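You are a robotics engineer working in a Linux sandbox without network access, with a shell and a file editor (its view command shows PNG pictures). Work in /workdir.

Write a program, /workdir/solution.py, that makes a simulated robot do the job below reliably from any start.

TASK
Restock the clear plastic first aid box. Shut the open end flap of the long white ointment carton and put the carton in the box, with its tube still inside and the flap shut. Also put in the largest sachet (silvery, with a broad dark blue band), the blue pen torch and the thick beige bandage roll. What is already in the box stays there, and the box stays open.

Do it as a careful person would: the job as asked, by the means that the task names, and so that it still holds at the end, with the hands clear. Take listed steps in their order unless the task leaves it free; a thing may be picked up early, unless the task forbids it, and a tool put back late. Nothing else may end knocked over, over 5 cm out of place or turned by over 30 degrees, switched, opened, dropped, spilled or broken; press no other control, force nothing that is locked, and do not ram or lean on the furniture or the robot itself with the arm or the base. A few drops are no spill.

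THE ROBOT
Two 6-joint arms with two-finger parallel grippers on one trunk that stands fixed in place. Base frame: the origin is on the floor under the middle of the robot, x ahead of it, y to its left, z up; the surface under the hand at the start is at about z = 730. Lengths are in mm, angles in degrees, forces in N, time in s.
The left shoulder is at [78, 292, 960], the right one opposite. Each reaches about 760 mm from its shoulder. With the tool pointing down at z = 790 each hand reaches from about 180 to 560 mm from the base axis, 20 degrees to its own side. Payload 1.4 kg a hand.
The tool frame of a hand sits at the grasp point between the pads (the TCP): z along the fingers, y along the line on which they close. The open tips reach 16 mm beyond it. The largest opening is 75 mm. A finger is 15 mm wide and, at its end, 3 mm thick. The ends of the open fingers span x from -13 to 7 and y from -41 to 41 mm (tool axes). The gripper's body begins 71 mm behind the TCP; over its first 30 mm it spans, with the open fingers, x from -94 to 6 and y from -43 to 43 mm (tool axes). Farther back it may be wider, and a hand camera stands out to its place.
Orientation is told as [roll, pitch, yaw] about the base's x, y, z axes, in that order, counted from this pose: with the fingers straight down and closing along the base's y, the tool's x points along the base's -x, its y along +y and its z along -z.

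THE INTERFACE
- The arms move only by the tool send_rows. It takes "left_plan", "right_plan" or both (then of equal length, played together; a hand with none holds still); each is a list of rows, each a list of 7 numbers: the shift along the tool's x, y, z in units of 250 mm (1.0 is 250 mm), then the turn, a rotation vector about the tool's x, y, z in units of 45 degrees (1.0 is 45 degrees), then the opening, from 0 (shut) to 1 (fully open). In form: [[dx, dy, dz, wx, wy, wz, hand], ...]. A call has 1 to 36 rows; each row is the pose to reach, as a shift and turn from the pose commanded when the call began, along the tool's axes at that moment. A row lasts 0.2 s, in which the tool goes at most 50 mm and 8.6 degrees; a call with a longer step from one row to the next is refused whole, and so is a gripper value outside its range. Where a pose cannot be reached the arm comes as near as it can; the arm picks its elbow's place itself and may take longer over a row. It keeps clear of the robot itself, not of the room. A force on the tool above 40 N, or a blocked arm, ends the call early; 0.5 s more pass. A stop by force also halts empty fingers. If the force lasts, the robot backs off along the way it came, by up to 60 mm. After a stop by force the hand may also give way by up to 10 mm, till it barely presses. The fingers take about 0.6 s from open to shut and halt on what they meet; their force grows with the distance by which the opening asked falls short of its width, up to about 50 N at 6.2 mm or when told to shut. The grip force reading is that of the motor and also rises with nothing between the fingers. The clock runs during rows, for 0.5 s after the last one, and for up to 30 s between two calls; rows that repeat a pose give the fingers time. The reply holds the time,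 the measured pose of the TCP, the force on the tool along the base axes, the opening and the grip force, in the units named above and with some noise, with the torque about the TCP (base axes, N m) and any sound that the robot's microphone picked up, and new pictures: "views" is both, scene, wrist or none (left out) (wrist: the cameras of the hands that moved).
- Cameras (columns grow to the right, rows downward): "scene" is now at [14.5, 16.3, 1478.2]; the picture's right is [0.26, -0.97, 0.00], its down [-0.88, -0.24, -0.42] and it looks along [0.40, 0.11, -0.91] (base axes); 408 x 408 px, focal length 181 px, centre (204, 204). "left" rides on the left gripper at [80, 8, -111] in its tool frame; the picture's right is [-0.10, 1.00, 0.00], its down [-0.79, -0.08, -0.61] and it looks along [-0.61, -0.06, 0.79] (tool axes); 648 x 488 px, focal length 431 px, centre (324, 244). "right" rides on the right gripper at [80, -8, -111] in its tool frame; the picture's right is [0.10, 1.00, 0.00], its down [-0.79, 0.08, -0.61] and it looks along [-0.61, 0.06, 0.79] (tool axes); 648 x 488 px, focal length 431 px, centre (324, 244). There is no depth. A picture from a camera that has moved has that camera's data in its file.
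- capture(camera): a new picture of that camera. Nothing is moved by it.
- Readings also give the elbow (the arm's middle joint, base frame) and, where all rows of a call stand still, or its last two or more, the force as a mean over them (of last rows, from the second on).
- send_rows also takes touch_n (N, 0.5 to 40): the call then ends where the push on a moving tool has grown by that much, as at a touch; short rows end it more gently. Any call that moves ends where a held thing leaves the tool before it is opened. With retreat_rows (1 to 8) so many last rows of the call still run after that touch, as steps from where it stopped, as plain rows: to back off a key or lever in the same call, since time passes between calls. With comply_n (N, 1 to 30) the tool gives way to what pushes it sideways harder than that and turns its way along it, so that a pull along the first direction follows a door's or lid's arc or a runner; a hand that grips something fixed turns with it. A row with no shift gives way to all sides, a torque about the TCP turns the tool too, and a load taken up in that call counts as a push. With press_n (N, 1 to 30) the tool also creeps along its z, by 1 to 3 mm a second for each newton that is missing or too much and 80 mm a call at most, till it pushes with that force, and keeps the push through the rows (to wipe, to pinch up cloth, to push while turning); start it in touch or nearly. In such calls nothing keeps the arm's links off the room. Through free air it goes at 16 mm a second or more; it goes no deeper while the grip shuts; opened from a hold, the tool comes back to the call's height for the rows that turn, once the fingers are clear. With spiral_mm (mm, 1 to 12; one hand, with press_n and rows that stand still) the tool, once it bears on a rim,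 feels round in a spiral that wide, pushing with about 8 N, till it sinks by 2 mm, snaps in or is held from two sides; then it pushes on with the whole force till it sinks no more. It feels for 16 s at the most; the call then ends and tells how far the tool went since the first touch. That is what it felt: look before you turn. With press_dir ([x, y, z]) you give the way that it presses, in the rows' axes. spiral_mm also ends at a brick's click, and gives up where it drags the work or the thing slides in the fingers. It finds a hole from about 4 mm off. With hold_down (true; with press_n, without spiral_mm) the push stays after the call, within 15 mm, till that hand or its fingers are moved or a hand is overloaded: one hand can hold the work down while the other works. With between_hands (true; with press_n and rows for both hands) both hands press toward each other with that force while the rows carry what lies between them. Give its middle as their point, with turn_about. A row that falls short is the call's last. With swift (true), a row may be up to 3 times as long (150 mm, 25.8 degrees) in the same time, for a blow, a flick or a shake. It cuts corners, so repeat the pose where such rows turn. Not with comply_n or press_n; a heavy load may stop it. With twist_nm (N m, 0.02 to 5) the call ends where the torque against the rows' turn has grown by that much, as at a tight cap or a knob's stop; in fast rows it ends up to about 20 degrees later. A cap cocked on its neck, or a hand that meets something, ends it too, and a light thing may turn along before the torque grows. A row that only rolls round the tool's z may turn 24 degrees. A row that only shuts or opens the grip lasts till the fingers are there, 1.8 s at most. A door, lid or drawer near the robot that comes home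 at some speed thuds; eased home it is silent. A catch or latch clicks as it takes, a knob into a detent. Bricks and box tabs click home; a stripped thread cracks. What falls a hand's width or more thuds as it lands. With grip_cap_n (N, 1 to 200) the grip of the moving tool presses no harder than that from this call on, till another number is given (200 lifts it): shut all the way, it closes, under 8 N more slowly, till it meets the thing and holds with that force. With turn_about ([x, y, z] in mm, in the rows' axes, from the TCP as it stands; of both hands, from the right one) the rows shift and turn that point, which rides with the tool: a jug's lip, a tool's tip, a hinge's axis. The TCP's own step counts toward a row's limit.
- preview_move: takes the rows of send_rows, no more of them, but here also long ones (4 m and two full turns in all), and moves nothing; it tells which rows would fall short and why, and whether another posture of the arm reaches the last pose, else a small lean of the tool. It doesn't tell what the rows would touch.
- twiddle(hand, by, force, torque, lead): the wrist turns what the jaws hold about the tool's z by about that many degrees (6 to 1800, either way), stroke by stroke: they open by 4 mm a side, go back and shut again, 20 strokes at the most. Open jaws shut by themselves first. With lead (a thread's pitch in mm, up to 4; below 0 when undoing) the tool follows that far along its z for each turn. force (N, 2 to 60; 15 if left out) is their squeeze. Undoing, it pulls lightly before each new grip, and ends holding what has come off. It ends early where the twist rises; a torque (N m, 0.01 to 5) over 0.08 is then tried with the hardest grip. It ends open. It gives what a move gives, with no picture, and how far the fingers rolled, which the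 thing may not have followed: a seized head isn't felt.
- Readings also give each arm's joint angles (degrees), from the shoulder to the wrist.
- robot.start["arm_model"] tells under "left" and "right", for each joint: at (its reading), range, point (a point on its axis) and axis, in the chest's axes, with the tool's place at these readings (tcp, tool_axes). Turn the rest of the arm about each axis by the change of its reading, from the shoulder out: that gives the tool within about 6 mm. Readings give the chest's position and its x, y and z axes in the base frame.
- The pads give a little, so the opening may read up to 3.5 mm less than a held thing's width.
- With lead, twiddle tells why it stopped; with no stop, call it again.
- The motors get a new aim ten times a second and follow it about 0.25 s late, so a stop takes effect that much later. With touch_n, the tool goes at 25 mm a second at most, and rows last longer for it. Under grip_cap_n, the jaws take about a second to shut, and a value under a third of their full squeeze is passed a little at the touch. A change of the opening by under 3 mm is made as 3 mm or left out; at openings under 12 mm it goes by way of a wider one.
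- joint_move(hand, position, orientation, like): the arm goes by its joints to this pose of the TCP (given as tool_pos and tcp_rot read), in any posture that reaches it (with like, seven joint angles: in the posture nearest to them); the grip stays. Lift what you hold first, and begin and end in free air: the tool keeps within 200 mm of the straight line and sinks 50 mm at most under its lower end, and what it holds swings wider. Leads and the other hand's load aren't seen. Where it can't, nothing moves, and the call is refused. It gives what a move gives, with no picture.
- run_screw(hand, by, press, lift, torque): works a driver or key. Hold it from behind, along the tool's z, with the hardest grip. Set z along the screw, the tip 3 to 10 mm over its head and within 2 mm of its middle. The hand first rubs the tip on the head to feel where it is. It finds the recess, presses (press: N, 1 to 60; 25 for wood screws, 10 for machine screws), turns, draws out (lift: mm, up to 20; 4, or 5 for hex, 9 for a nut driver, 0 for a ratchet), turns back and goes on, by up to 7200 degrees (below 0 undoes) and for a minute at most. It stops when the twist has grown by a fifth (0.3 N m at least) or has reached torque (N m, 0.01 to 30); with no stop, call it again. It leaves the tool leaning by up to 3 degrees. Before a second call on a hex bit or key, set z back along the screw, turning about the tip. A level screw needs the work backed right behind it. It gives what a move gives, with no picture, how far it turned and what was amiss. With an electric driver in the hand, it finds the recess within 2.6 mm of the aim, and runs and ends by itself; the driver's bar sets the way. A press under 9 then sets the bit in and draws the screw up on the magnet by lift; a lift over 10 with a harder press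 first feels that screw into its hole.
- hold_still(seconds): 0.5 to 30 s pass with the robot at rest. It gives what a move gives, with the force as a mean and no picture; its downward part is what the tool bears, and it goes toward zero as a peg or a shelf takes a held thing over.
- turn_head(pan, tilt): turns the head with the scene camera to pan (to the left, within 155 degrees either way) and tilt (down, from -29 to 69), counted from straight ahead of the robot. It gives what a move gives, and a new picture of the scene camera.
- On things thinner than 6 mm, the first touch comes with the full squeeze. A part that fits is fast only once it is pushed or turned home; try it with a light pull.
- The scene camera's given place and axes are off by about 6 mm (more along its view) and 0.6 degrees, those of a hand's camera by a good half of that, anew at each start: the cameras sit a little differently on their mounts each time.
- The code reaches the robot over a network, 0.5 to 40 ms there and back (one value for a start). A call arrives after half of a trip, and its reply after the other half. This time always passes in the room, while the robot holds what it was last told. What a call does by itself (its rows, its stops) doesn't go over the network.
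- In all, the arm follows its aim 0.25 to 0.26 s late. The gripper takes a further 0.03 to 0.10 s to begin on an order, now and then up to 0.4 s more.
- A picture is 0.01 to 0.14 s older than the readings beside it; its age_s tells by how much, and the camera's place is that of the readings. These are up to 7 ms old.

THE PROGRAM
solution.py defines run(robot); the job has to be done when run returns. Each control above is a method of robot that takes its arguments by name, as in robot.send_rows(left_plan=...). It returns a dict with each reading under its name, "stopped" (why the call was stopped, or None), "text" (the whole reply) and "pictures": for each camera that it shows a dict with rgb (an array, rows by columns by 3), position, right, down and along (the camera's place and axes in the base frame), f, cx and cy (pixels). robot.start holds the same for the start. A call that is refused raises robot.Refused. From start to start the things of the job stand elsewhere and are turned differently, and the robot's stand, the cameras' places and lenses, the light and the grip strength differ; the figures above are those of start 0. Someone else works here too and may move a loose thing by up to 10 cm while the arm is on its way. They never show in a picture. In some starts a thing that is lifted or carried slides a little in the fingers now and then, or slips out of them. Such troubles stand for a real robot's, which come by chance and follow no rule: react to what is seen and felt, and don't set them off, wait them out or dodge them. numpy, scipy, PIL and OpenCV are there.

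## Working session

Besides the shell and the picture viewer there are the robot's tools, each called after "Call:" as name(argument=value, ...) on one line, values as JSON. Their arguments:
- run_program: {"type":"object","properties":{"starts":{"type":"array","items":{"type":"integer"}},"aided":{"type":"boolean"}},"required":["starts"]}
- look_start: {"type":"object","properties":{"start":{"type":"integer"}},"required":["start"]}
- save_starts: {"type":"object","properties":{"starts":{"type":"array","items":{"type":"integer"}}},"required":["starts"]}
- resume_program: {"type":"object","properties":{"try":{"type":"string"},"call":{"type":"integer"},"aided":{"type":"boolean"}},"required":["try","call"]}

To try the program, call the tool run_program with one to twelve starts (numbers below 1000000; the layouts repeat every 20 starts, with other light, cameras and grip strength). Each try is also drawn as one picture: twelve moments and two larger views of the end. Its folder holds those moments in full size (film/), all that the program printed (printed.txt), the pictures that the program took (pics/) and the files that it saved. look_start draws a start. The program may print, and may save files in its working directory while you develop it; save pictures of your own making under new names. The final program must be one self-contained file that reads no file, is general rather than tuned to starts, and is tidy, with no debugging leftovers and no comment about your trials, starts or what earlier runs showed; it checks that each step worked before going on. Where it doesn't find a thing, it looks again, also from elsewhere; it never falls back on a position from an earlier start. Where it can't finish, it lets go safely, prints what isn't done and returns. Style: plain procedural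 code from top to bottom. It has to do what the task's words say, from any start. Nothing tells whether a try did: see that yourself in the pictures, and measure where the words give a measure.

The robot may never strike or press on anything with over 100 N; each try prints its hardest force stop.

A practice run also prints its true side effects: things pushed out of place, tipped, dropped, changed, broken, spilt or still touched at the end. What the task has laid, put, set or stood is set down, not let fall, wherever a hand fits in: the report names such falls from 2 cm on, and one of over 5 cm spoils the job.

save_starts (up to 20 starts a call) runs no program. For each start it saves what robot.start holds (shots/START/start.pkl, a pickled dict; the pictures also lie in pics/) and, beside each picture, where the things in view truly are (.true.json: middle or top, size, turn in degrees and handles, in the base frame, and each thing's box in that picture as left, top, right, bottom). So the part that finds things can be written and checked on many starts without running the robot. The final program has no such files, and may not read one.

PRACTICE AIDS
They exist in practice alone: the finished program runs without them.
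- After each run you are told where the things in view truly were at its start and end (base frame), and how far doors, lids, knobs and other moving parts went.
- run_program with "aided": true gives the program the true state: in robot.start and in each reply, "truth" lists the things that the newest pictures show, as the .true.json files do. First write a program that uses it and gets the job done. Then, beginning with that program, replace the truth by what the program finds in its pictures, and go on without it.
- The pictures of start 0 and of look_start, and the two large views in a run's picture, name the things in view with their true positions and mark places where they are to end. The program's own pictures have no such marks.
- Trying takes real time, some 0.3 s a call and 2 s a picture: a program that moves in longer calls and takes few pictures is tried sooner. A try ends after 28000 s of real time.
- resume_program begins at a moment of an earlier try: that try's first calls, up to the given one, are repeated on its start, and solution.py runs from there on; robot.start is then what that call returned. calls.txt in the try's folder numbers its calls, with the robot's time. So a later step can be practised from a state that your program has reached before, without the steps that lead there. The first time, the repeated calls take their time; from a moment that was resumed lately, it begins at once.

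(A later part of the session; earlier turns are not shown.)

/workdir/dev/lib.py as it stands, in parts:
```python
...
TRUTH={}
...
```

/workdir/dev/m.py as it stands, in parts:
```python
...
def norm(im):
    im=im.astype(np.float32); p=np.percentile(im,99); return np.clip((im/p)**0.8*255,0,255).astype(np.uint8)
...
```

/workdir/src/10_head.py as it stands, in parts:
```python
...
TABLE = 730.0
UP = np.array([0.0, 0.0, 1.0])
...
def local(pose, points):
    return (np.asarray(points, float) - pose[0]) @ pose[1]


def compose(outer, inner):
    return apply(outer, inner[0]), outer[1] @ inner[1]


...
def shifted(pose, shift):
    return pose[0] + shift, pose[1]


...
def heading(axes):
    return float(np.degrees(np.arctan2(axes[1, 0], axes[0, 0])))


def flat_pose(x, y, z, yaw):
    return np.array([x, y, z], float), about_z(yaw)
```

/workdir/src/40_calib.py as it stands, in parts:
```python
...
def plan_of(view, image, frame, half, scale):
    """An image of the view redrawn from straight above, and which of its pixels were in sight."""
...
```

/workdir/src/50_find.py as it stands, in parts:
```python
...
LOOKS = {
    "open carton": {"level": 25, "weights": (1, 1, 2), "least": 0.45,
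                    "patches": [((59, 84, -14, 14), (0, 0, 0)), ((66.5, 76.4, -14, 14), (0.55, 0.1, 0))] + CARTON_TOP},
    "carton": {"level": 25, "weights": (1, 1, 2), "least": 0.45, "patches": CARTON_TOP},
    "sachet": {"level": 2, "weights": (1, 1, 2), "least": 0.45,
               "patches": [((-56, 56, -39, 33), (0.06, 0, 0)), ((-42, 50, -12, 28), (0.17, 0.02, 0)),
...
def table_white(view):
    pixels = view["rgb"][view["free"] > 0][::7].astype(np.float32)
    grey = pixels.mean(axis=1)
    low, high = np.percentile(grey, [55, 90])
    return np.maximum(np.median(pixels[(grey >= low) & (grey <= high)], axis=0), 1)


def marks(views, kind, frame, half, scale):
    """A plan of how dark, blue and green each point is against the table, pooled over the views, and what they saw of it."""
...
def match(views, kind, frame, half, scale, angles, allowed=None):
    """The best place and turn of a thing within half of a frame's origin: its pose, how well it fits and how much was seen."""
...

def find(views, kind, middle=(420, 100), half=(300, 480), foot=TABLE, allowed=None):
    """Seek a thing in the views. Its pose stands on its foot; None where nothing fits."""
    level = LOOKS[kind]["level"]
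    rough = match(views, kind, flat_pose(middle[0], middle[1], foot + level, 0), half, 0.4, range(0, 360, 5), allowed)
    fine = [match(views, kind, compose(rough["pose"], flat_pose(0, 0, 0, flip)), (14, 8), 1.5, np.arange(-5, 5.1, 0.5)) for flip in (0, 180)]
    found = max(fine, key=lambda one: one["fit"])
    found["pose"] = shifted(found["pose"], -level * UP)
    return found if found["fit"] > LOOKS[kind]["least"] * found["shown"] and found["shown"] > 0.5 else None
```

```bash
cd /workdir && cat src/70_plan.py src/80_flap.py
```

```text
# ---------------------------------------------------------------- choosing poses

# size: length, width and height. gap: the opening on the way in. low: the fingertips' height when they shut. force: the grip.
# held: the openings that show it is held. rolls, yaws: how the grip may be turned on it. leeway: its pitch and roll at release.
# spot: where in the box it goes best.
THINGS = {
    "carton": {"size": (118, 31, 25), "gap": 50, "low": 4, "force": 10, "held": (22, 35), "rolls": (0, -6, 6), "yaws": (0,),
               "leeway": (10, 12), "spot": (-15, 12)},
    "sachet": {"size": (110, 62, 5), "gap": 42, "low": -5, "force": 7, "held": (1.5, 16), "rolls": (0,), "yaws": (0, -25, 25),
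               "leeway": (20, 30), "spot": (30, 25)},
    "torch": {"size": (123, 19, 16), "gap": 42, "low": 1.5, "force": 12, "held": (11, 23), "rolls": (0, -8, 8), "yaws": (0,),
              "leeway": (12, 25), "spot": (-42, 15)},
    "bandage": {"size": (77, 42, 42), "gap": 56, "low": 3, "force": 8, "held": (18, 48), "rolls": (0, -12, 12, -20, 20, -28, 28), "yaws": (0,),
                "leeway": (18, 40), "spot": (32, 10)},
}
RIM = 77.0
BED = 22.0
TAPE_ROLL = ((-72, -100, 0), (-24, -66, 50))


def tight(gap, needed, ample):
    """The cost of a gap: none where it is ample, 1 where it is just enough, endless below that."""
    return np.where(gap >= needed, (np.maximum(ample - gap, 0) / (ample - needed)) ** 2, np.inf)


def cheapest(costs, judge, limit=50.0):
    """The number of the option that costs least once it is judged in full, and that cost; None where none will do."""
    best = None
    for k in np.argsort(costs):
        if costs[k] >= limit:
            break
        cost = costs[k] + judge(k)
        if cost < limit:
            best, limit = k, cost
    return best, np.inf if best is None else limit


def stacked(poses):
    return np.array([pose[0] for pose in poses]), np.array([pose[1] for pose in poses])


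def stretch(arm, pose):
    """The cost of one pose or many in the joints: near their ends, or with the elbow almost straight."""
    joints = rough_angles(arm, pose)
    return tight(slack(arm, joints), 3, 9) + tight(joints[..., 2], 24, 50)


def strain(bot, hand, poses, opening, others=None):
    """How hard it is for an arm to pass through these poses: in its joints, and near the trunk or the other arm."""
    arm, worst = bot["arms"][hand], 0.0
    for pose in poses:
        joints = motor_angles(arm, pose)
        if joints is None:
            return np.inf
        cost = stretch(arm, pose) + tight(gap_to_trunk(arm, joints, hand_balls(round(opening))), 4, 16)
        if others is not None:
            cost += tight(gap_between(arm_balls(arm, joints, opening), others), 12, 40)
        worst = max(worst, cost)
    return worst


def box_blocks(box):
    """The box's four walls with the lid under them."""
    return [block(box, (-85, -124, 0), (85, 124, 13))] + [
        block(compose(box, flat_pose(0, 0, 0, yaw)), (inner, -span, 0), (inner + 9, span, RIM))
        for yaw, inner, span in ((0, 73, 121), (180, 73, 121), (90, 112, 82), (270, 112, 82))]


def block_of(bot, kind):
    long, wide, high = THINGS[kind]["size"]
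    return block(bot["places"][kind], (-long / 2, -wide / 2, 0), (long / 2, wide / 2, high))


def obstacles(bot, but):
    """The box and the other things that are still on the table."""
    return box_blocks(bot["places"]["box"]) + [block_of(bot, kind) for kind in bot["places"] if kind not in bot["stowed"] + [but, "box"]]


def thing_balls(kind):
    long, wide, high = THINGS[kind]["size"]
    return np.array([(x, side * (wide - high) / 2, high / 2, high / 2) for x in np.linspace(high - long, long - high, 7) / 2 for side in (-1, 1)])


def standing(axes, middle, low, opening):
    """The pose with these axes that has a point between its fingers and its lowest fingertip at a height."""
    depth = (middle[2] + (hand_balls(round(opening))[:8, :3] @ axes[2]).min() - low) / axes[2, 2]
    return middle - axes @ [0, 0, depth], axes


def way_out(pose, height):
    """From a pose, first along the pads and then straight up, till the TCP is at a height."""
    backed = shifted(pose, 35 * unit(UP - pose[1][:, 1] * pose[1][2, 1]))
    return [pose, backed, shifted(backed, max(height - backed[0][2], 0) * UP)]


def crowding(pose, opening, blocks):
    """How near a hand comes to the table, fingers aside, and to the obstacles, at a pose and on its way out of it."""
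    balls, way = hand_balls(round(opening)), way_out(pose, pose[0][2] + 70)
    bulk = placed(pose, balls[balls[:, 2] < -30])
    cost = tight((bulk[:, 2] - bulk[:, 3]).min() - TABLE, 14, 40)
    return cost + tight(gap_to(np.vstack([placed(step, balls) for step in way + [between(*way[:2], 0.5)]]), blocks), 2, 12)


def carrying_height(kind, grasp, axes):
    """The TCP's height at which a thing, held with this grasp, is well above the box's rim."""
    balls = placed(compose((np.zeros(3), axes), grasp), thing_balls(kind))
    return TABLE + RIM + 32 - min((balls[:, 2] - balls[:, 3]).min(), -18)


@functools.lru_cache(maxsize=None)
def berths(kind):
    """Poses that a thing may have in the box, in the box's frame, and what each costs."""
    thing, poses, costs = THINGS[kind], [], []
    balls, spots = thing_balls(kind), np.array(list(itertools.product(range(-48, 49, 8), range(-80, 81, 10))), float)
    for yaw, pitch, roll in itertools.product(range(0, 360, 30), (0, -0.5, 0.5, -1, 1), (0, -0.5, 0.5, -1, 1)):
        axes = about_z(yaw) @ turn([0, pitch * thing["leeway"][0], 0]) @ turn([roll * thing["leeway"][1], 0, 0])
        turned = balls[:, :3] @ axes.T
        turned[:, :2] -= turned[:, :2].mean(axis=0)
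        places = np.c_[spots - (balls[:, :3] @ axes.T)[:, :2].mean(axis=0), np.full(len(spots), BED - (turned[:, 2] - balls[:, 3]).min())]
        plan = spots[:, None] + turned[:, :2]
        walls = ([70, 109] - np.abs(plan) - balls[:, 3:]).min(axis=(1, 2))
        tape = np.linalg.norm(plan - np.clip(plan, TAPE_ROLL[0][:2], TAPE_ROLL[1][:2]), axis=2) - balls[:, 3]
        cost = (tight(walls, 3, 12) + tight(tape.min(axis=1), 0, 10) + (((spots - thing["spot"]) / 40) ** 2).sum(axis=1)
                + pitch ** 2 + 0.5 * roll ** 2 + 0.7 * abs(np.cos(np.radians(yaw))))
        poses += [(place, axes) for place in places[np.isfinite(cost)]]
        costs += list(cost[np.isfinite(cost)])
    return stacked(poses), np.array(costs)


def plan_put(bot, hand, kind, grasp, limit=50.0):
    """Where in the box a hand best lets go of a thing that it holds with a grasp: the hand's pose and the cost."""
    box, ((places, axes), costs) = bot["places"]["box"], berths(kind)
    to_hand, opening = invert(grasp), THINGS[kind]["gap"] - 8
    places, axes = apply(box, places + axes @ to_hand[0]), box[1] @ axes @ to_hand[1]
    blocks = box_blocks(box) + [block(box, *TAPE_ROLL)]
    solid = [block_of(bot, other_kind) for other_kind in bot["stowed"] if other_kind != "sachet"]

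    def judge(k):
        pose = (places[k], axes[k])
        cost = crowding(pose, opening, blocks)
        if cost < np.inf:
            cost += strain(bot, hand, way_out(pose, carrying_height(kind, grasp, axes[k]))[::2], opening)
        return cost + (kind != "sachet") * min(max(-gap_to(placed(compose(pose, grasp), thing_balls(kind)), solid) / 5, 0), 3)

    k, cost = cheapest(costs + 0.5 * stretch(bot["arms"][hand], (places, axes)), judge, limit)
    return None if k is None else (places[k], axes[k]), cost


def grips_on(bot, hand, kind, place):
    """The poses in which a hand can take a thing at a place, with their costs."""
    thing, blocks, grips, costs = THINGS[kind], obstacles(bot, kind), [], []
    for yaw, flip, pitch, roll in itertools.product(thing["yaws"], (0, 180), (0, -12, 12, -22, 22, -32, 32), thing["rolls"]):
        axes = about_z(yaw) @ turn([roll, 0, 0]) @ turn([0, pitch, 0]) @ about_z(flip) @ FINGERS_DOWN
        grip = compose(place, standing(axes, np.array([0, 0, thing["size"][2] / 2]), thing["low"], thing["gap"]))
        cost = strain(bot, hand, way_out(grip, TABLE + RIM + 50), thing["gap"])
        if cost < np.inf:
            cost += crowding(grip, thing["gap"], blocks) + (pitch / 35) ** 2 + (roll / (1 + max(thing["rolls"]))) ** 2 + (yaw / 25) ** 2
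        grips.append(grip)
        costs.append(cost)
    return grips, costs


def plan_take(bot, kind, place):
    """The hand and the grip with which a thing at a place best gets into the box, and the cost; no hand where none can."""
    best = (None, None, 50.0)
    for hand in sorted(HANDS, key=lambda one: length(bot["arms"][one]["points"][0] - bot["places"]["box"][0])):
        grips, costs = grips_on(bot, hand, kind, place)
        for k in np.argsort(costs):
            if costs[k] < best[2]:
                cost = costs[k] + plan_put(bot, hand, kind, compose(invert(grips[k]), place), best[2] - costs[k])[1]
                best = (hand, grips[k], cost) if cost < best[2] else best
    return best


# ---------------------------------------------------------------- the carton's flap

HINGE = np.array([59.0, 0.0, 25.0])
HOLDING_GAP = 48


def plan_hold(bot, hand, carton):
    """A grip across the carton near its closed end that leans away from the flap, and its cost."""
    blocks, grips, costs = obstacles(bot, "carton"), [], []
    for flip, lean, roll in itertools.product((0, 180), (5, 15, 22, 30), (0, -4, 4, -8, 8)):
        grip = standing(turn([roll, 0, 0]) @ turn([0, -lean, 0]) @ about_z(flip) @ FINGERS_DOWN, np.array([-30, 0, 12.5]), 4, 31)
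        balls = placed(grip, hand_balls(HOLDING_GAP))
        grips.append(compose(carton, grip))
        costs.append((roll / 5) ** 2 + tight(HINGE[0] - (balls[:, 0] + balls[:, 3]).max(), -10, 45) + crowding(grips[-1], HOLDING_GAP, blocks))
    k, cost = cheapest(costs, lambda k: strain(bot, hand, way_out(grips[k], TABLE + RIM + 50), HOLDING_GAP))
    return None if k is None else grips[k], cost


def flap_way(carton, axes):
    """Poses that lead the foremost corner of the shut fingertips down onto the flap and round its hinge."""
    tips = hand_balls(0)[:8, :3] @ axes.T
    lead = tips[tips[:, 0] < tips[:, 0].min() + 1.5].mean(axis=0)
    lead[0] = tips[:, 0].min()
    radius = min(17, 21 - (lead[2] - tips[:, 2].min()))
    arc = [HINGE + radius * np.array([np.sin(a), 0, -np.cos(a)]) for a in np.radians([100, 75, 50, 25, 10])]
    return [compose(carton, (point - lead, axes)) for point in [arc[0] + [10, 0, 85], arc[0] + [0, 0, 14]] + arc]


def plan_push(bot, hand, carton, others):
    """A way for the shut fingers to fold the flap in, such that their tips touch it before their flanks do, and its cost."""
    blocks, ways, costs = obstacles(bot, "carton"), [], []
    for yaw, lean, sway in itertools.product(range(0, 360, 15), (5, 15, 22, 30, 38, 45), (0, -10, 10, -20, 20, -30, 30)):
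        axes = turn([0, lean, 0]) @ turn([sway, 0, 0]) @ about_z(yaw) @ FINGERS_DOWN
        points = hand_balls(0)[:, :3] @ axes.T
        flank = points[(points[:, 2] > points[:8, 2].max() + 8) & (points[:, 2] < points[:8, 2].min() + 30)]
        behind = (flank[:, 0].min() if len(flank) else -9) - points[:8, 0].min()
        ways.append(flap_way(carton, axes))
        costs.append(tight(behind, 0.5, 2.5) + (lean / 60) ** 2 + (sway / 40) ** 2 + 0.3 * abs(np.sin(np.radians(2 * yaw))))

    def judge(k):
        cost = strain(bot, hand, [shifted(ways[k][-1], carton[1] @ [-12, 0, 0]), ways[k][2], ways[k][0]], 0, others)
        return cost if cost == np.inf else cost + crowding(ways[k][-1], 0, blocks) + crowding(ways[k][2], 0, blocks)

    k, cost = cheapest(costs, judge)
    return None if k is None else ways[k], cost


def plan_flap(bot, carton):
    """Which hand holds the carton and how, and the way of the other one."""
    plans = []
    for hand in HANDS:
        grip, cost = plan_hold(bot, hand, carton)
        if grip is not None:
            holder = arm_balls(bot["arms"][hand], motor_angles(bot["arms"][hand], grip), 31)
            way, more = plan_push(bot, other(hand), carton, holder)
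            plans += [(cost + more, hand, grip, way)] if way else []
    if not plans:
        raise Trouble("the hands cannot both get at the carton")
    return min(plans, key=lambda plan: plan[0])[1:]
```

```bash
cd /workdir && ls dev runs && cat dev/lib.py dev/h.py dev/x3.py dev/x4.py dev/x6.py dev/build.sh dev/m.py dev/t27.py
```

```text
dev:
a.png
b.png
build.sh
camerr.py
gt.py
h.py
kin.py
lay.py
lib.py
lib0.py
lib1.py
m.py
mont.py
mont2.py
plate.pkl
scene0.png
scene1.png
t1.py
t10.py
t11.py
t12.py
t13.py
t14.py
t15.py
t16.py
t17.py
t18.py
t19.py
t2.py
t20.py
t21.py
t22.py
t23.py
t24.py
t25.py
t26.py
t27.py
t3.py
t4.py
t5.py
t6.py
t7.py
t8.py
t9.py
tmpl_oin.npy
tmpl_pen.npy
tmpl_reh.npy
w.png
x1.py
x2.py
x3.py
x4.py
x5.py
x6.py

runs:
002_start1
003_start6
004_start0
004_start4
004_start8
005_start0
005_start4
005_start8
006_start22
006_start23
006_start26
006_start39
007_start0
007_start1
008_start0
008_start2
009_start0
010_start0
011_start0
012_start0
013_start0
014_start0
import glob,pickle,time,sys,os
for f in sorted(glob.glob('/workdir/src/*.py')): exec(compile(open(f).read(),f,'exec'))
sys.path.insert(0,'/workdir/dev')
from m import norm,montage
np.set_printoptions(suppress=True,precision=1,linewidth=170)
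def tri(views,pairs):
    P=[]
    for i,j,a,b in pairs:
        A,B=views[i]['pose'],views[j]['pose']; a=a@A[1].T; b=b@B[1].T; t=B[0]-A[0]; c=(a*b).sum(1)
        s=(a@t-c*(b@t))/(1-c*c); u=(c*(a@t)-b@t)/(1-c*c); X=A[0]+a*s[:,None]; Y=B[0]+b*u[:,None]
        ok=(np.linalg.norm(X-Y,axis=1)<.8)&(c<np.cos(np.radians(15))); P.append(((X+Y)/2)[ok])
    return np.vstack(P)
def true_bot(s):
    st=pickle.load(open(f'/workdir/shots/{s}/start.pkl','rb')); T=TRUTH[s]
    bot={'robot':None,'reply':dict(st),'arms':{h:make_arm(st,h) for h in HANDS},'stowed':[]}
    b=T['first aid box']; box=flat_pose(*b['centre'][:2],TABLE,b['yaw'])
    at=lambda u,v,yaw:compose(box,flat_pose(v,u,0,yaw))
    bot['places']={'box':box,'carton':flat_pose(*T['ointment carton']['centre'][:2],TABLE,T['ointment carton']['yaw']),'sachet':at(101.5,-137.5,-93),'bandage':at(-163,41,15.5),
        'torch':flat_pose(*T['pen torch']['centre'][:2],TABLE,T['pen torch']['yaw'])}
    return bot
import json
TRUTH={}
for s in range(20):
    TRUTH[s]={}
    for f in glob.glob(f'/workdir/shots/{s}/pics/*.true.json'):
        j=json.load(open(f)); j=j if isinstance(j,list) else j.get('things',j.get('truth'))
        for t in j: TRUTH[s][t['name']]=t
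import pickle,os
np.set_printoptions(suppress=True,precision=1,linewidth=170)
def resume(robot,path):
    C=pickle.load(open(path,'rb'))
    return {'robot':robot,'reply':robot.start,'arms':C['arms'],'places':{k.replace('open ',''):f['pose'] for k,f in C['F'].items()}},C
def say(bot,hand,tag,frame=None,point=(0,0,0)):
    r=bot['reply']; p=pose_of(bot,hand); F=np.array(r.get(hand+'_mean force',r[hand+'_wrist_force'])); pos=apply(p,point)
    if frame is not None: pos=local(frame,pos); F=F@frame[1]
    extra=[l for l in r['text'].split('\n') if not any(l.startswith(k) for k in('clock','left_','right_','chest','head','truth','left joints','right joints'))]
    print(tag,pos,'F',F,'w',r[hand+'_width'],'g',r[hand+'_finger_force'],r['stopped'] or '',' '.join(extra)[:140])
import pickle,os
np.set_printoptions(suppress=True,precision=1,linewidth=170)
def run(robot):
    bot={'robot':robot,'reply':robot.start,'arms':{h:make_arm(robot.start,h) for h in HANDS}}
    views=survey(bot)
    park(bot,'left')
    F={k:find(views,k) for k in('open carton','sachet','torch','bandage','box')}
    for k,f in F.items(): print(k,f and (f['pose'][0],round(heading(f['pose'][1]),1),round(f['fit'],2),round(f['shown'],2)))
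    print(os.path.exists('/workdir/runs/007_start0/log.pkl'),os.getcwd())
    pickle.dump(dict(start=robot.start,views=views,arms=bot['arms'],F=F),open('cal.pkl','wb'))
def run(robot):
    bot,C=resume(robot,'/workdir/runs/008_start0/cal.pkl'); c=bot['places']['carton']
    _,H,grip,way=plan_flap(bot,c); P=other(H)
    bot['arms'][H]['opening']=48
    travel(bot,H,motor_angles(bot['arms'][H],shifted(grip,100*UP)))
    settle(bot,H,shifted(grip,30*UP)); slide(bot,H,grip,8)
    hold(bot,H,0,grip_cap_n=10); say(bot,H,'grip',c)
    hold(bot,P,0,grip_cap_n=8)
    corner=local(way[-1],apply(c,HINGE+17*np.array([np.sin(.1745),0,-np.cos(.1745)])))
    travel(bot,P,motor_angles(bot['arms'][P],way[0]))
    settle(bot,P,way[1]); look(bot,P); say(bot,P,'over',c,corner)
    for k,p in enumerate(way[2:]):
        slide(bot,P,p,5); say(bot,P,'arc',c,corner)
        if k==2: look(bot,P)
    arm=bot['arms'][P]
    for k in range(12):
        d=pose_of(bot,P)[1].T@(c[1]@[-1.5,0,0])
        bot['reply']=robot.send_rows(right_plan=[np.r_[d/250,0,0,0,0].tolist()]); say(bot,P,'push',c,corner); say(bot,H,'     H',c)
        if 'click' in bot['reply']['text']: break
    look(bot,P); look(bot,H)
    arm['told']=joints_of(bot,P)
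    slide(bot,P,shifted(way[-1],c[1]@[20,0,5])); look(bot,P); slide(bot,P,way[0]); hold(bot,H,48); slide(bot,H,shifted(grip,100*UP)); look(bot,H)
def run(robot):
    bot,C=resume(robot,'/workdir/runs/008_start0/cal.pkl'); c=bot['places']['sachet']; H='left'; arm=bot['arms'][H]
    opts=[]; W=44
    for flip in(0,180):
        g=compose(c,standing(about_z(flip)@FINGERS_DOWN,0,0,0,W)); opts.append((crowding(g,W,obstacles(bot,'sachet')),g))
    cost,grip=cheapest(opts,lambda g:strain(bot,H,[g,shifted(g,100*UP)],W)); print(cost)
    arm['opening']=W
    travel(bot,H,motor_angles(arm,shifted(grip,110*UP)))
    settle(bot,H,shifted(grip,15*UP)); say(bot,H,'over',c)
    slide(bot,H,shifted(grip,-5*UP),5); say(bot,H,'down',c)
    look(bot,H)
    for w in(25,0):
        hold(bot,H,w,rows=2,grip_cap_n=6); say(bot,H,'w%d'%w,c); look(bot,H)
    arm['told']=joints_of(bot,H)
    slide(bot,H,shifted(grip,50*UP),5); say(bot,H,'up',c); look(bot,H)
    slide(bot,H,shifted(grip,120*UP),15); say(bot,H,'up',c); look(bot,H)
    slide(bot,H,shifted(grip,10*UP),10); hold(bot,H,W); slide(bot,H,shifted(grip,60*UP),10); look(bot,H)
#!/bin/bash
# build.sh [extra]: concatenate the sources (and a dev file) into solution.py
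cd /workdir; cat src/*.py "$@" > solution.py; python3 -m py_compile solution.py && wc -l solution.py
#!/usr/bin/env python3
# montage: m.py out cols scale files...
import sys,cv2,numpy as np,os
def norm(im):
    im=im.astype(np.float32); p=np.percentile(im,99); return np.clip((im/p)**0.8*255,0,255).astype(np.uint8)
def montage(ims,cols,scale=1.,labels=None):
    out=[]
    H=max(i.shape[0] for i in ims); W=max(i.shape[1] for i in ims)
    for k,i in enumerate(ims):
        if i.ndim==2: i=np.dstack([i]*3)
        c=np.zeros((H,W,3),np.uint8); c[:i.shape[0],:i.shape[1]]=i
        if scale!=1: c=cv2.resize(c,None,fx=scale,fy=scale,interpolation=cv2.INTER_AREA if scale<1 else cv2.INTER_CUBIC)
        if labels: cv2.putText(c,str(labels[k]),(3,14),0,0.45,(0,0,255),1,cv2.LINE_AA)
        out.append(c)
    while len(out)%cols: out.append(np.zeros_like(out[0]))
    return np.vstack([np.hstack(out[i:i+cols]) for i in range(0,len(out),cols)])
if __name__=='__main__':
    fs=sys.argv[4:]
    cv2.imwrite(sys.argv[1],montage([norm(cv2.imread(f)) for f in fs],int(sys.argv[2]),float(sys.argv[3]),[os.path.basename(f)[:-4] for f in fs]))
exec(open('dev/lib.py').read())
def ang(place,pose):
    z=place[1].T@pose[1]; return 'x%+.0f p%+.0f r%+.0f'%(np.sign(z[0,0]),np.degrees(np.arctan2(z[0,2],-z[2,2])),np.degrees(np.arcsin(z[2,1])))
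for s in [0,1,2,3,4,5,6,7,8,12,14,15,16,18,19]:
    bot=true_bot(s); box=bot['places']['box']; print(s,box[0][:2],'torch',bot['places']['torch'][0][:2],round(heading(bot['places']['torch'][1])))
    for k in THINGS:
        t0=time.time(); P=bot['places'][k]; h,g,c=plan_take(bot,k,P)
        if h is None: print('   ',k,'NONE %.1fs'%(time.time()-t0)); del bot['places'][k]; continue
        gr=compose(invert(g),P); p,c2=plan_put(bot,h,k,gr); T=compose(p,gr); L=compose(invert(box),T)
        print('   ',k[:6].ljust(6),h[0],'%.1f+%.1f'%(c-c2,c2),ang(P,g),'|',L[0][:2].round(),round(heading(L[1])),'tilt',round(np.degrees(np.arccos(L[1][2,2].clip(-1,1)))),'%.0fs'%(time.time()-t0))
        bot['places'][k]=T; bot['stowed'].append(k)
```

View /workdir/start0/pics/000_scene.png

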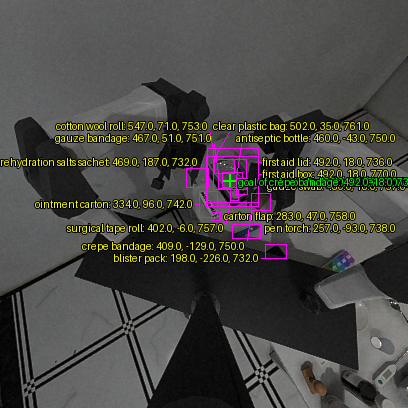

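View /workdir/start0/pics/000_left.png

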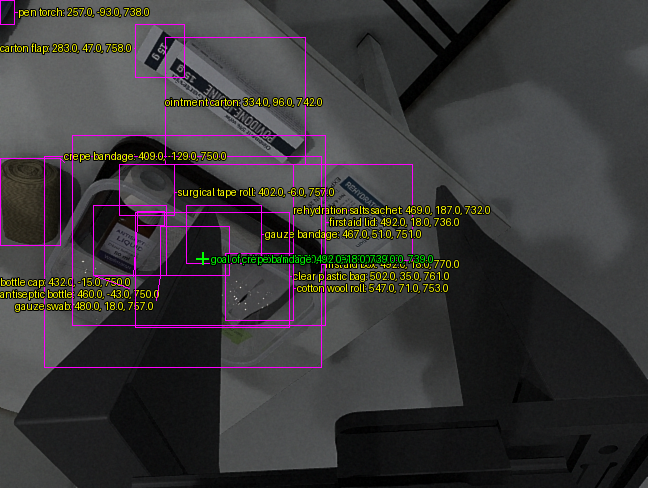

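```bash
cd /workdir && ls runs/014_start0 runs/014_start0/pics runs/008_start0 runs/008_start0/pics; cat runs/014_start0/printed.txt; cat runs/011_start0/printed.txt | head -40; python3 - <<'E'
exec(open('dev/lib.py').read())
for n,t in TRUTH[0].items(): print(n,{k:v for k,v in t.items() if k not in('name','box')})
for s in range(20):
    T=TRUTH[s]; print(s,[ (n[:6],np.round(T[n]['centre'][:2]).tolist(),round(T[n]['yaw'])) for n in ('first aid box','ointment carton','pen torch')])
E
```

```text
runs/008_start0:
cal.pkl
calls.txt
film
film.png
pics
printed.txt
solution.py

runs/008_start0/pics:
000_left.json
000_left.png
000_right.json
000_right.png
000_scene.json
000_scene.png
003_left.json
003_left.png
006_left.json
006_left.png
008_left.json
008_left.png
010_left.json
010_left.png
013_left.json
013_left.png
015_left.json
015_left.png
019_right.json
019_right.png
021_right.json
021_right.png
023_right.json
023_right.png
025_right.json
025_right.png
028_right.json
028_right.png
030_right.json
030_right.png
033_right.json
033_right.png
035_right.json
035_right.png
037_right.json
037_right.png
040_right.json
040_right.png
042_right.json
042_right.png
045_right.json
045_right.png
049_left.json
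049_left.png
051_left.json
051_left.png
053_left.json
053_left.png
056_left.json
056_left.png
058_left.json
058_left.png
061_left.json
061_left.png

runs/014_start0:
calls.txt
film
film.png
pics
printed.txt
solution.py

runs/014_start0/pics:
070_left.json
070_left.png
072_left.json
072_left.png
075_left.json
075_left.png
077_left.json
077_left.png
079_left.json
079_left.png
084_left.json
084_left.png
0.7569345809980883
over [-1.1  0.1 30.4] F [-0.4  0.1  1.6] w 44.0 g 0.0  
down [-0.2  0.1 15.9] F [ 0.1 -0.3  5.5] w 44.0 g 0.1  
w25 [ 0.3 -0.8 16.5] F [ 0.2 -0.7  4. ] w 23.0 g 0.2  
w0 [ 0.2  1.9 16.6] F [-0.2 -0.2  4. ] w 5.6 g 7.5  
up [ 1.1 -3.2 54.4] F [ 0.1  0.  -2.6] w 5.6 g 7.3  
up [ -0.5  -0.5 136.3] F [-0.3 -1.2 -2.4] w 5.6 g 7.1  
carton flap {'centre': [283.0, 47.0, 758.0], 'handles': [[276.0, 41.0, 760.0]], 'moves': 'turns', 'axis': [-0.69, 0.73, 0.0], 'pivot': [291.0, 55.0, 755.0], 'now': 100.0, 'shut_open': [0.0, 150.0]}
ointment carton {'centre': [334.0, 96.0, 742.0], 'size': [118.0, 31.0, 25.0], 'yaw': -136.0, 'tilt': 0, 'foot_top_z': [730.0, 755.0]}
first aid box {'centre': [492.0, 18.0, 770.0], 'size': [162.0, 240.0, 74.0], 'yaw': -44.0, 'tilt': 0, 'foot_top_z': [733.0, 807.0]}
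rehydration salts sachet {'centre': [469.0, 187.0, 732.0], 'corners': [[487.0, 249.0, 731.0], [405.0, 176.0, 732.0], [451.0, 125.0, 732.0], [533.0, 198.0, 731.0]], 'top_z': 734.0}
pen torch {'centre': [257.0, -93.0, 738.0], 'size': [123.0, 19.0, 16.0], 'yaw': -53.0, 'tilt': 0, 'foot_top_z': [730.0, 746.0]}
crepe bandage {'centre': [409.0, -129.0, 750.0], 'corners': [[453.0, -129.0, 751.0], [385.0, -93.0, 752.0], [366.0, -129.0, 754.0], [435.0, -164.0, 751.0]], 'top_z': 773.0}
torch key {'centre': [271.0, -112.0, 748.0], 'handles': [[271.0, -112.0, 750.0]], 'moves': 'slides', 'axis': [0.0, 0.0, -1.0], 'now': -0.0, 'shut_open': [0.0, 2.0]}
surgical tape roll {'centre': [402.0, -6.0, 757.0], 'size': [42.0, 42.0, 25.0], 'yaw': 45.0, 'tilt': 90, 'foot_top_z': [727.0, 786.0]}
blister pack {'centre': [198.0, -226.0, 732.0], 'size': [64.0, 59.0, 4.0], 'yaw': -45.0, 'tilt': 0, 'foot_top_z': [730.0, 734.0]}
bottle cap {'centre': [432.0, -15.0, 750.0], 'size': [23.0, 23.0, 14.0], 'yaw': 46.0, 'tilt': 90, 'foot_top_z': [738.0, 761.0]}
antiseptic bottle {'centre': [460.0, -43.0, 750.0], 'size': [52.0, 28.0, 87.0], 'yaw': 46.0, 'tilt': 90, 'foot_top_z': [736.0, 764.0]}
gauze bandage {'centre': [467.0, 51.0, 751.0], 'corners': [[501.0, 67.0, 747.0], [482.0, 85.0, 754.0], [433.0, 35.0, 747.0], [452.0, 17.0, 747.0]], 'top_z': 765.0}
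gauze swab {'centre': [480.0, 18.0, 757.0], 'corners': [[525.0, 37.0, 750.0], [463.0, 62.0, 771.0], [437.0, -2.0, 769.0], [500.0, -26.0, 751.0]], 'top_z': 771.0, 'own_corners': [[437.0, -2.0, 769.0], [500.0, -26.0, 751.0], [525.0, 37.0, 750.0], [463.0, 62.0, 771.0]], 'lies_open': 1.0}
clear plastic bag {'centre': [502.0, 35.0, 761.0], 'corners': [[589.0, 37.0, 775.0], [512.0, 122.0, 781.0], [407.0, 17.0, 777.0], [496.0, -53.0, 764.0]], 'top_z': 781.0}
first aid lid {'centre': [492.0, 18.0, 736.0], 'size': [170.0, 248.0, 12.0], 'yaw': 136.0, 'tilt': 180, 'foot_top_z': [730.0, 742.0]}
cotton wool roll {'centre': [547.0, 71.0, 753.0], 'corners': [[592.0, 45.0, 755.0], [519.0, 116.0, 749.0], [502.0, 98.0, 755.0], [568.0, 28.0, 751.0]], 'top_z': 768.0}
0 [('first ', [492.0, 18.0], -44), ('ointme', [334.0, 96.0], -136), ('pen to', [257.0, -93.0], -53)]
1 [('first ', [436.0, 311.0], 1), ('ointme', [268.0, 254.0], -91), ('pen to', [271.0, -16.0], -18)]
2 [('first ', [386.0, 361.0], 1), ('ointme', [218.0, 304.0], -91), ('pen to', [214.0, 31.0], -87)]
3 [('first ', [563.0, -53.0], -44), ('ointme', [405.0, 25.0], -136), ('pen to', [211.0, -190.0], 18)]
4 [('first ', [528.0, 53.0], -44), ('ointme', [369.0, 131.0], -136), ('pen to', [303.0, -38.0], -93)]
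5 [('first ', [528.0, -17.0], -44), ('ointme', [369.0, 61.0], -136), ('pen to', [266.0, -24.0], 145)]
6 [('first ', [536.0, 211.0], 1), ('ointme', [368.0, 154.0], -91), ('pen to', [397.0, -135.0], -20)]
7 [('first ', [492.0, 18.0], -44), ('ointme', [334.0, 96.0], -136), ('pen to', [292.0, -89.0], -161)]
8 [('first ', [536.0, 211.0], 1), ('ointme', [368.0, 154.0], -91), ('pen to', [362.0, -110.0], -82)]
9 [('first ', [528.0, -17.0], -44), ('ointme', [369.0, 61.0], -136), ('pen to', [236.0, -114.0], -90)]
10 [('first ', [563.0, -53.0], -44), ('ointme', [405.0, 25.0], -136), ('pen to', [374.0, -211.0], 100)]
11 [('first ', [528.0, -17.0], -44), ('ointme', [369.0, 61.0], -136), ('pen to', [268.0, -148.0], -109)]
12 [('first ', [536.0, 211.0], 1), ('ointme', [368.0, 154.0], -91), ('pen to', [367.0, -190.0], -70)]
13 [('first ', [528.0, -17.0], -44), ('ointme', [369.0, 61.0], -136), ('pen to', [210.0, -66.0], 83)]
14 [('first ', [492.0, 18.0], -44), ('ointme', [334.0, 96.0], -136), ('pen to', [324.0, -104.0], 58)]
15 [('first ', [492.0, -53.0], -44), ('ointme', [334.0, 25.0], -136), ('pen to', [233.0, -119.0], -1)]
16 [('first ', [436.0, 311.0], 1), ('ointme', [268.0, 254.0], -91), ('pen to', [293.0, -53.0], 175)]
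17 [('first ', [563.0, -53.0], -44), ('ointme', [405.0, 25.0], -136), ('pen to', [219.0, -120.0], -5)]
18 [('first ', [536.0, 211.0], 1), ('ointme', [368.0, 154.0], -91), ('pen to', [321.0, -148.0], -77)]
19 [('first ', [528.0, -88.0], -44), ('ointme', [369.0, -10.0], -136), ('pen to', [281.0, -238.0], -89)]
```

```bash
cd /workdir && cat > dev/t30.py <<'E'
exec(open('dev/lib.py').read())
C=pickle.load(open('runs/008_start0/cal.pkl','rb')); V=C['views']; box=C['F']['box']['pose']
print({k:(f['pose'][0],heading(f['pose'][1])) for k,f in C['F'].items()})
def ortho(views,frame,half,scale):
    tot=0;w=0
    for v in views:
        p,s=plan_of(v,v['rgb'],frame,half,scale); p=p/v['white']
        x,y=np.meshgrid(np.arange(p.shape[1])/scale-half[0],half[1]-np.arange(p.shape[0])/scale); e=local(frame,v['pose'][0])
        st=s*(e[2]**2/((x-e[0])**2+(y-e[1])**2+e[2]**2))**12
        tot=tot+p*st[...,None]; w=w+st
    return np.clip(tot/(w[...,None]+1e-9)*200,0,255).astype(np.uint8)
im=ortho(V,flat_pose(400,0,TABLE+12,0),(320,420),1.2)
cv2.imwrite('dev/a.png',im[...,::-1])
E
python3 dev/t30.py; python3 dev/m.py dev/b.png 4 0.5 runs/008_start0/pics/0{03,06,08,10,13,15,19,21,23,25,28,30}_*.png
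```

```text
{'open carton': (array([334.5,  94.5, 730. ]), -137.00000000000003), 'sachet': (array([469.1, 185.1, 730. ]), -138.00000000000003), 'torch': (array([254.2, -93.9, 730. ]), -53.00000000000001), 'bandage': (array([ 409.4, -132.2,  730. ]), -29.000000000000004), 'box': (array([488. ,  15.5, 730. ]), 135.49999999999997)}
```

View /workdir/dev/a.png

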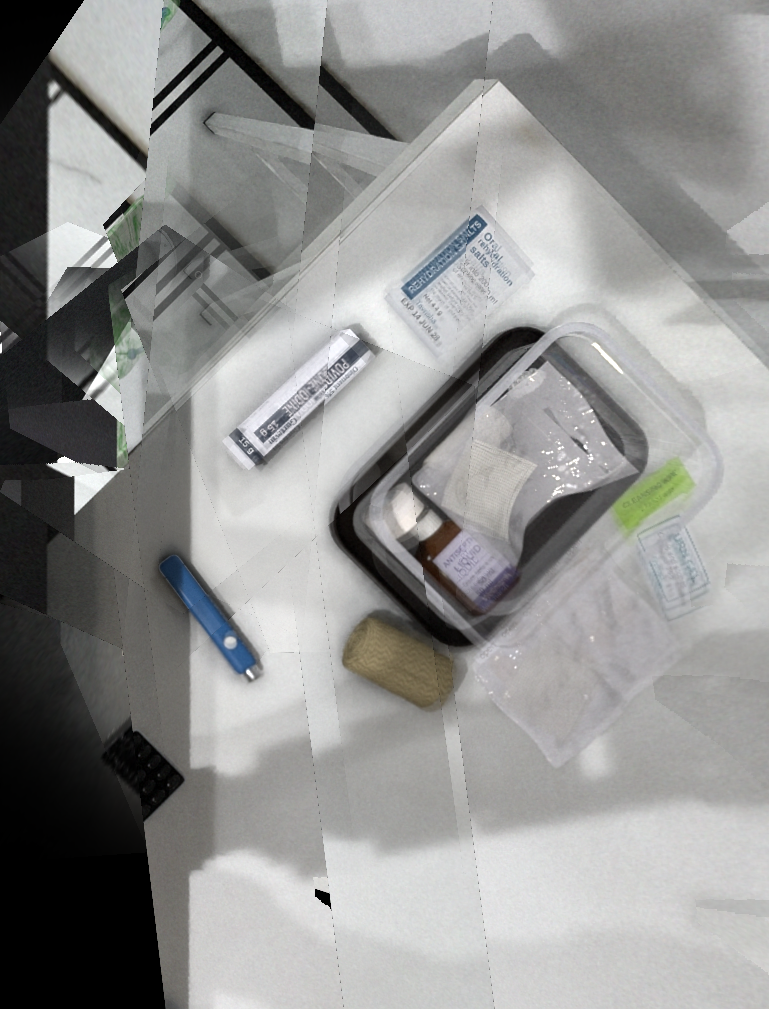

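View /workdir/dev/b.png

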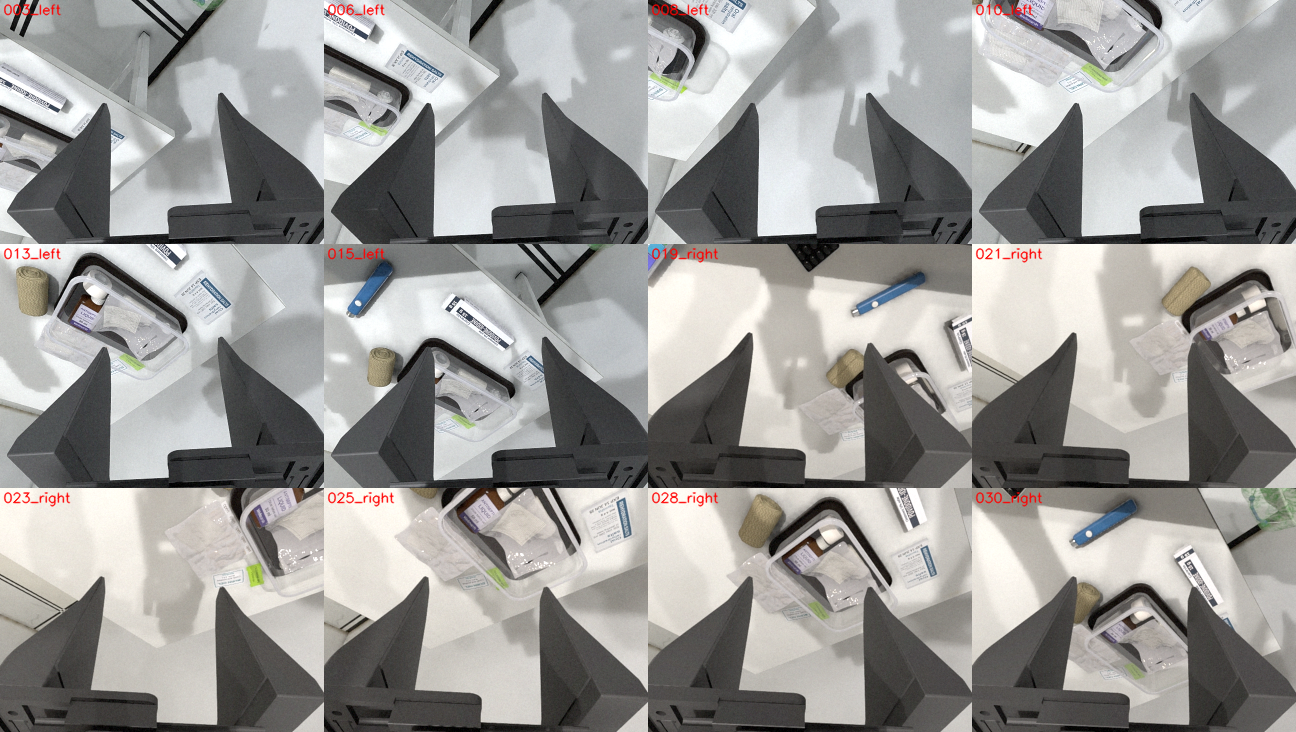

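```bash
cd /workdir && cat runs/008_start0/calls.txt | head -12; tail -3 runs/008_start0/calls.txt; cat > dev/t31.py <<'E'
exec(open('dev/lib.py').read())
import copy
sets=['008_start0','008_start2','006_start22','006_start23','006_start26','006_start39']
base=copy.deepcopy(LOOKS)
def variants():
    yield 'old',base['open carton']['patches'],base['carton']['patches']
    ends=[((-100,-72,-10,14),(0,0,0)),((86,104,-10,14),(0,0,0))]
    yield 'ends',ends+base['open carton']['patches'],ends+base['carton']['patches']
    ends=[((-104,104,-14,17),(0,0,0)),((-70,80,-40,-27),(0,0,0)),((-70,80,27,40),(0,0,0))]
    yield 'ends+sides',ends+base['open carton']['patches'],ends+base['carton']['patches']
for name in sets:
    C=pickle.load(open(f'runs/{name}/cal.pkl','rb')); V=C['views']
    for v in V:
        if 'white' not in v: v['white']=table_white(v)
    LOOKS.update(copy.deepcopy(base))
    P=find(V,'open carton')['pose']
    for tag,a,b in variants():
        LOOKS['open carton']['patches']=a; LOOKS['carton']['patches']=b
        far=lambda pl:np.linalg.norm(pl[...,:2]-P[0][:2],axis=-1)>90
        t=find(V,'open carton'); LOOKS['open carton']['least']=-9; f=find(V,'open carton',allowed=far)
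        S=[];Fa=[]
        for v in V[12:]:
            x=find([v],'open carton',P[0],(20,20)); y=find([v],'open carton',P[0],(150,150),allowed=far)
            if x: S.append(x['fit']/x['shown'])
            if y: Fa.append(y['fit'])
        print(name,tag.ljust(10),'pooled %.2f false %.2f'%(t['fit'],f['fit'] if f else 0),'single min %.2f med %.2f'%(min(S),np.median(S)),'false max %.2f'%max(Fa))
E
time python3 dev/t31.py
```

```text
1 2.4 s send_rows
2 4.1 s send_rows
3 4.2 s capture
4 5.5 s send_rows
5 5.6 s capture
6 7.0 s send_rows
7 7.0 s capture
8 9.3 s send_rows
9 9.3 s capture
10 10.7 s send_rows
11 10.7 s capture
12 12.1 s send_rows
50 68.0 s send_rows
51 68.0 s capture
52 76.5 s send_rows
008_start0 old        pooled 0.83 false 0.56 single min 0.34 med 0.78 false max 0.59
008_start0 ends       pooled 0.81 false 0.46 single min 0.25 med 0.72 false max 0.53
008_start0 ends+sides pooled 0.69 false 0.34 single min -0.18 med 0.45 false max 0.48
008_start2 old        pooled 0.75 false 0.52 single min 0.68 med 0.77 false max 0.63
008_start2 ends       pooled 0.72 false 0.45 single min 0.52 med 0.68 false max 0.56
008_start2 ends+sides pooled 0.60 false 0.28 single min -0.12 med 0.45 false max 0.44Traceback (most recent call last):
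  File "/workdir/dev/t31.py", line 12, in <module>
    C=pickle.load(open(f'runs/{name}/cal.pkl','rb')); V=C['views']
                                                        ~^^^^^^^^^
TypeError: tuple indices must be integers or slices, not str

real	2m7.585s
user	2m7.542s
sys	0m3.732s
```

```bash
cd /workdir && python3 - <<'E'
import re
p='src/50_find.py'; s=open(p).read()
a=s.index('def find(')
s=s[:a]+'''def refine(views, kind, place):
    """How a thing fits best very near a place: its pose on its foot, the fit and how much of it was seen."""
    level = LOOKS[kind]["level"] * UP
    found = match(views, kind, shifted(place, level), (14, 8), 1.5, np.arange(-5, 5.1, 0.5))
    return dict(found, pose=shifted(found["pose"], -level))


def convincing(found, kind):
    return found["shown"] > 0.5 and found["fit"] > LOOKS[kind]["least"] * found["shown"]


def find(views, kind, middle=(420, 60), half=(320, 540), allowed=None):
    """Seek a thing on the table, within half of a middle. Gives its pose on its foot; None where nothing fits."""
    level = LOOKS[kind]["level"]
    rough = match(views, kind, flat_pose(middle[0], middle[1], TABLE + level, 0), half, 0.4, range(0, 360, 5), allowed)
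    found = max((refine(views, kind, compose(rough["pose"], flat_pose(0, 0, -level, flip))) for flip in (0, 180)), key=lambda one: one["fit"])
    return found["pose"] if convincing(found, kind) else None


def facing_away(views, box):
    """The box's pose turned so that the brown bottle in it lies at its -y end."""
    plan = marks(views, "bandage", shifted(box, 34 * UP), (60, 100), 0.5)[0][..., 1]
    return box if plan[-32:].mean() < plan[:32].mean() else compose(box, flat_pose(0, 0, 0, 180))


'''
open(p,'w').write(s)
E
cat > dev/t32.py <<'E'
exec(open('dev/lib.py').read())
def load(name):
    C=pickle.load(open(f'runs/{name}/cal.pkl','rb'))
    if not isinstance(C,dict):
        V=[x for x in C if isinstance(x,list) and isinstance(x[0],dict)][0]
    else: V=C['views']
    for v in V:
        if 'white' not in v: v['white']=table_white(v)
    return V
for name in ['008_start0','008_start2','006_start22','006_start23','006_start26','006_start39']:
    V=load(name); b=find(V,'box')
    plan = marks(V, "bandage", shifted(b, 34 * UP), (60, 100), 0.5)[0][..., 1]
    print(name,b[0],heading(b[1]),plan[-32:].mean(),plan[:32].mean(),np.percentile(plan[-32:],5),np.percentile(plan[:32],5),heading(facing_away(V,b)[1]))
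E
python3 dev/t32.py
```

```text
008_start0 [488.   15.5 730. ] 135.49999999999997 -0.0007708143567866777 -0.05107766830706177 -0.01679106154907096 -0.5079294076883341 -44.50000000000003
008_start2 [380. 360. 730.] 0.5 -0.03434407107796294 0.0034414294597136645 -0.4647980634967921 -0.0172110214191772 0.5
006_start22 [380.7 355.7 730. ] -0.5 -0.03495959538328953 0.014423112055017532 -0.38657128155570275 -0.014477813487268025 -0.5
006_start23 [543.  -54.5 730. ] 136.49999999999997 -0.01423308853080289 -0.04856722126238748 -0.0623474133328582 -0.4579861517024706 -43.500000000000036
006_start26 [522.6 224.3 730. ] -178.00000000000003 0.0034271501719371914 -0.033801995589840254 -0.026007605530868422 -0.4478571498109251 1.999999999999985
006_start39 [517.5 -86.6 730. ] 136.0 -0.01551010856087835 -0.027059490730842704 -0.07094565648835949 -0.3418159686525746 -44.000000000000036
```

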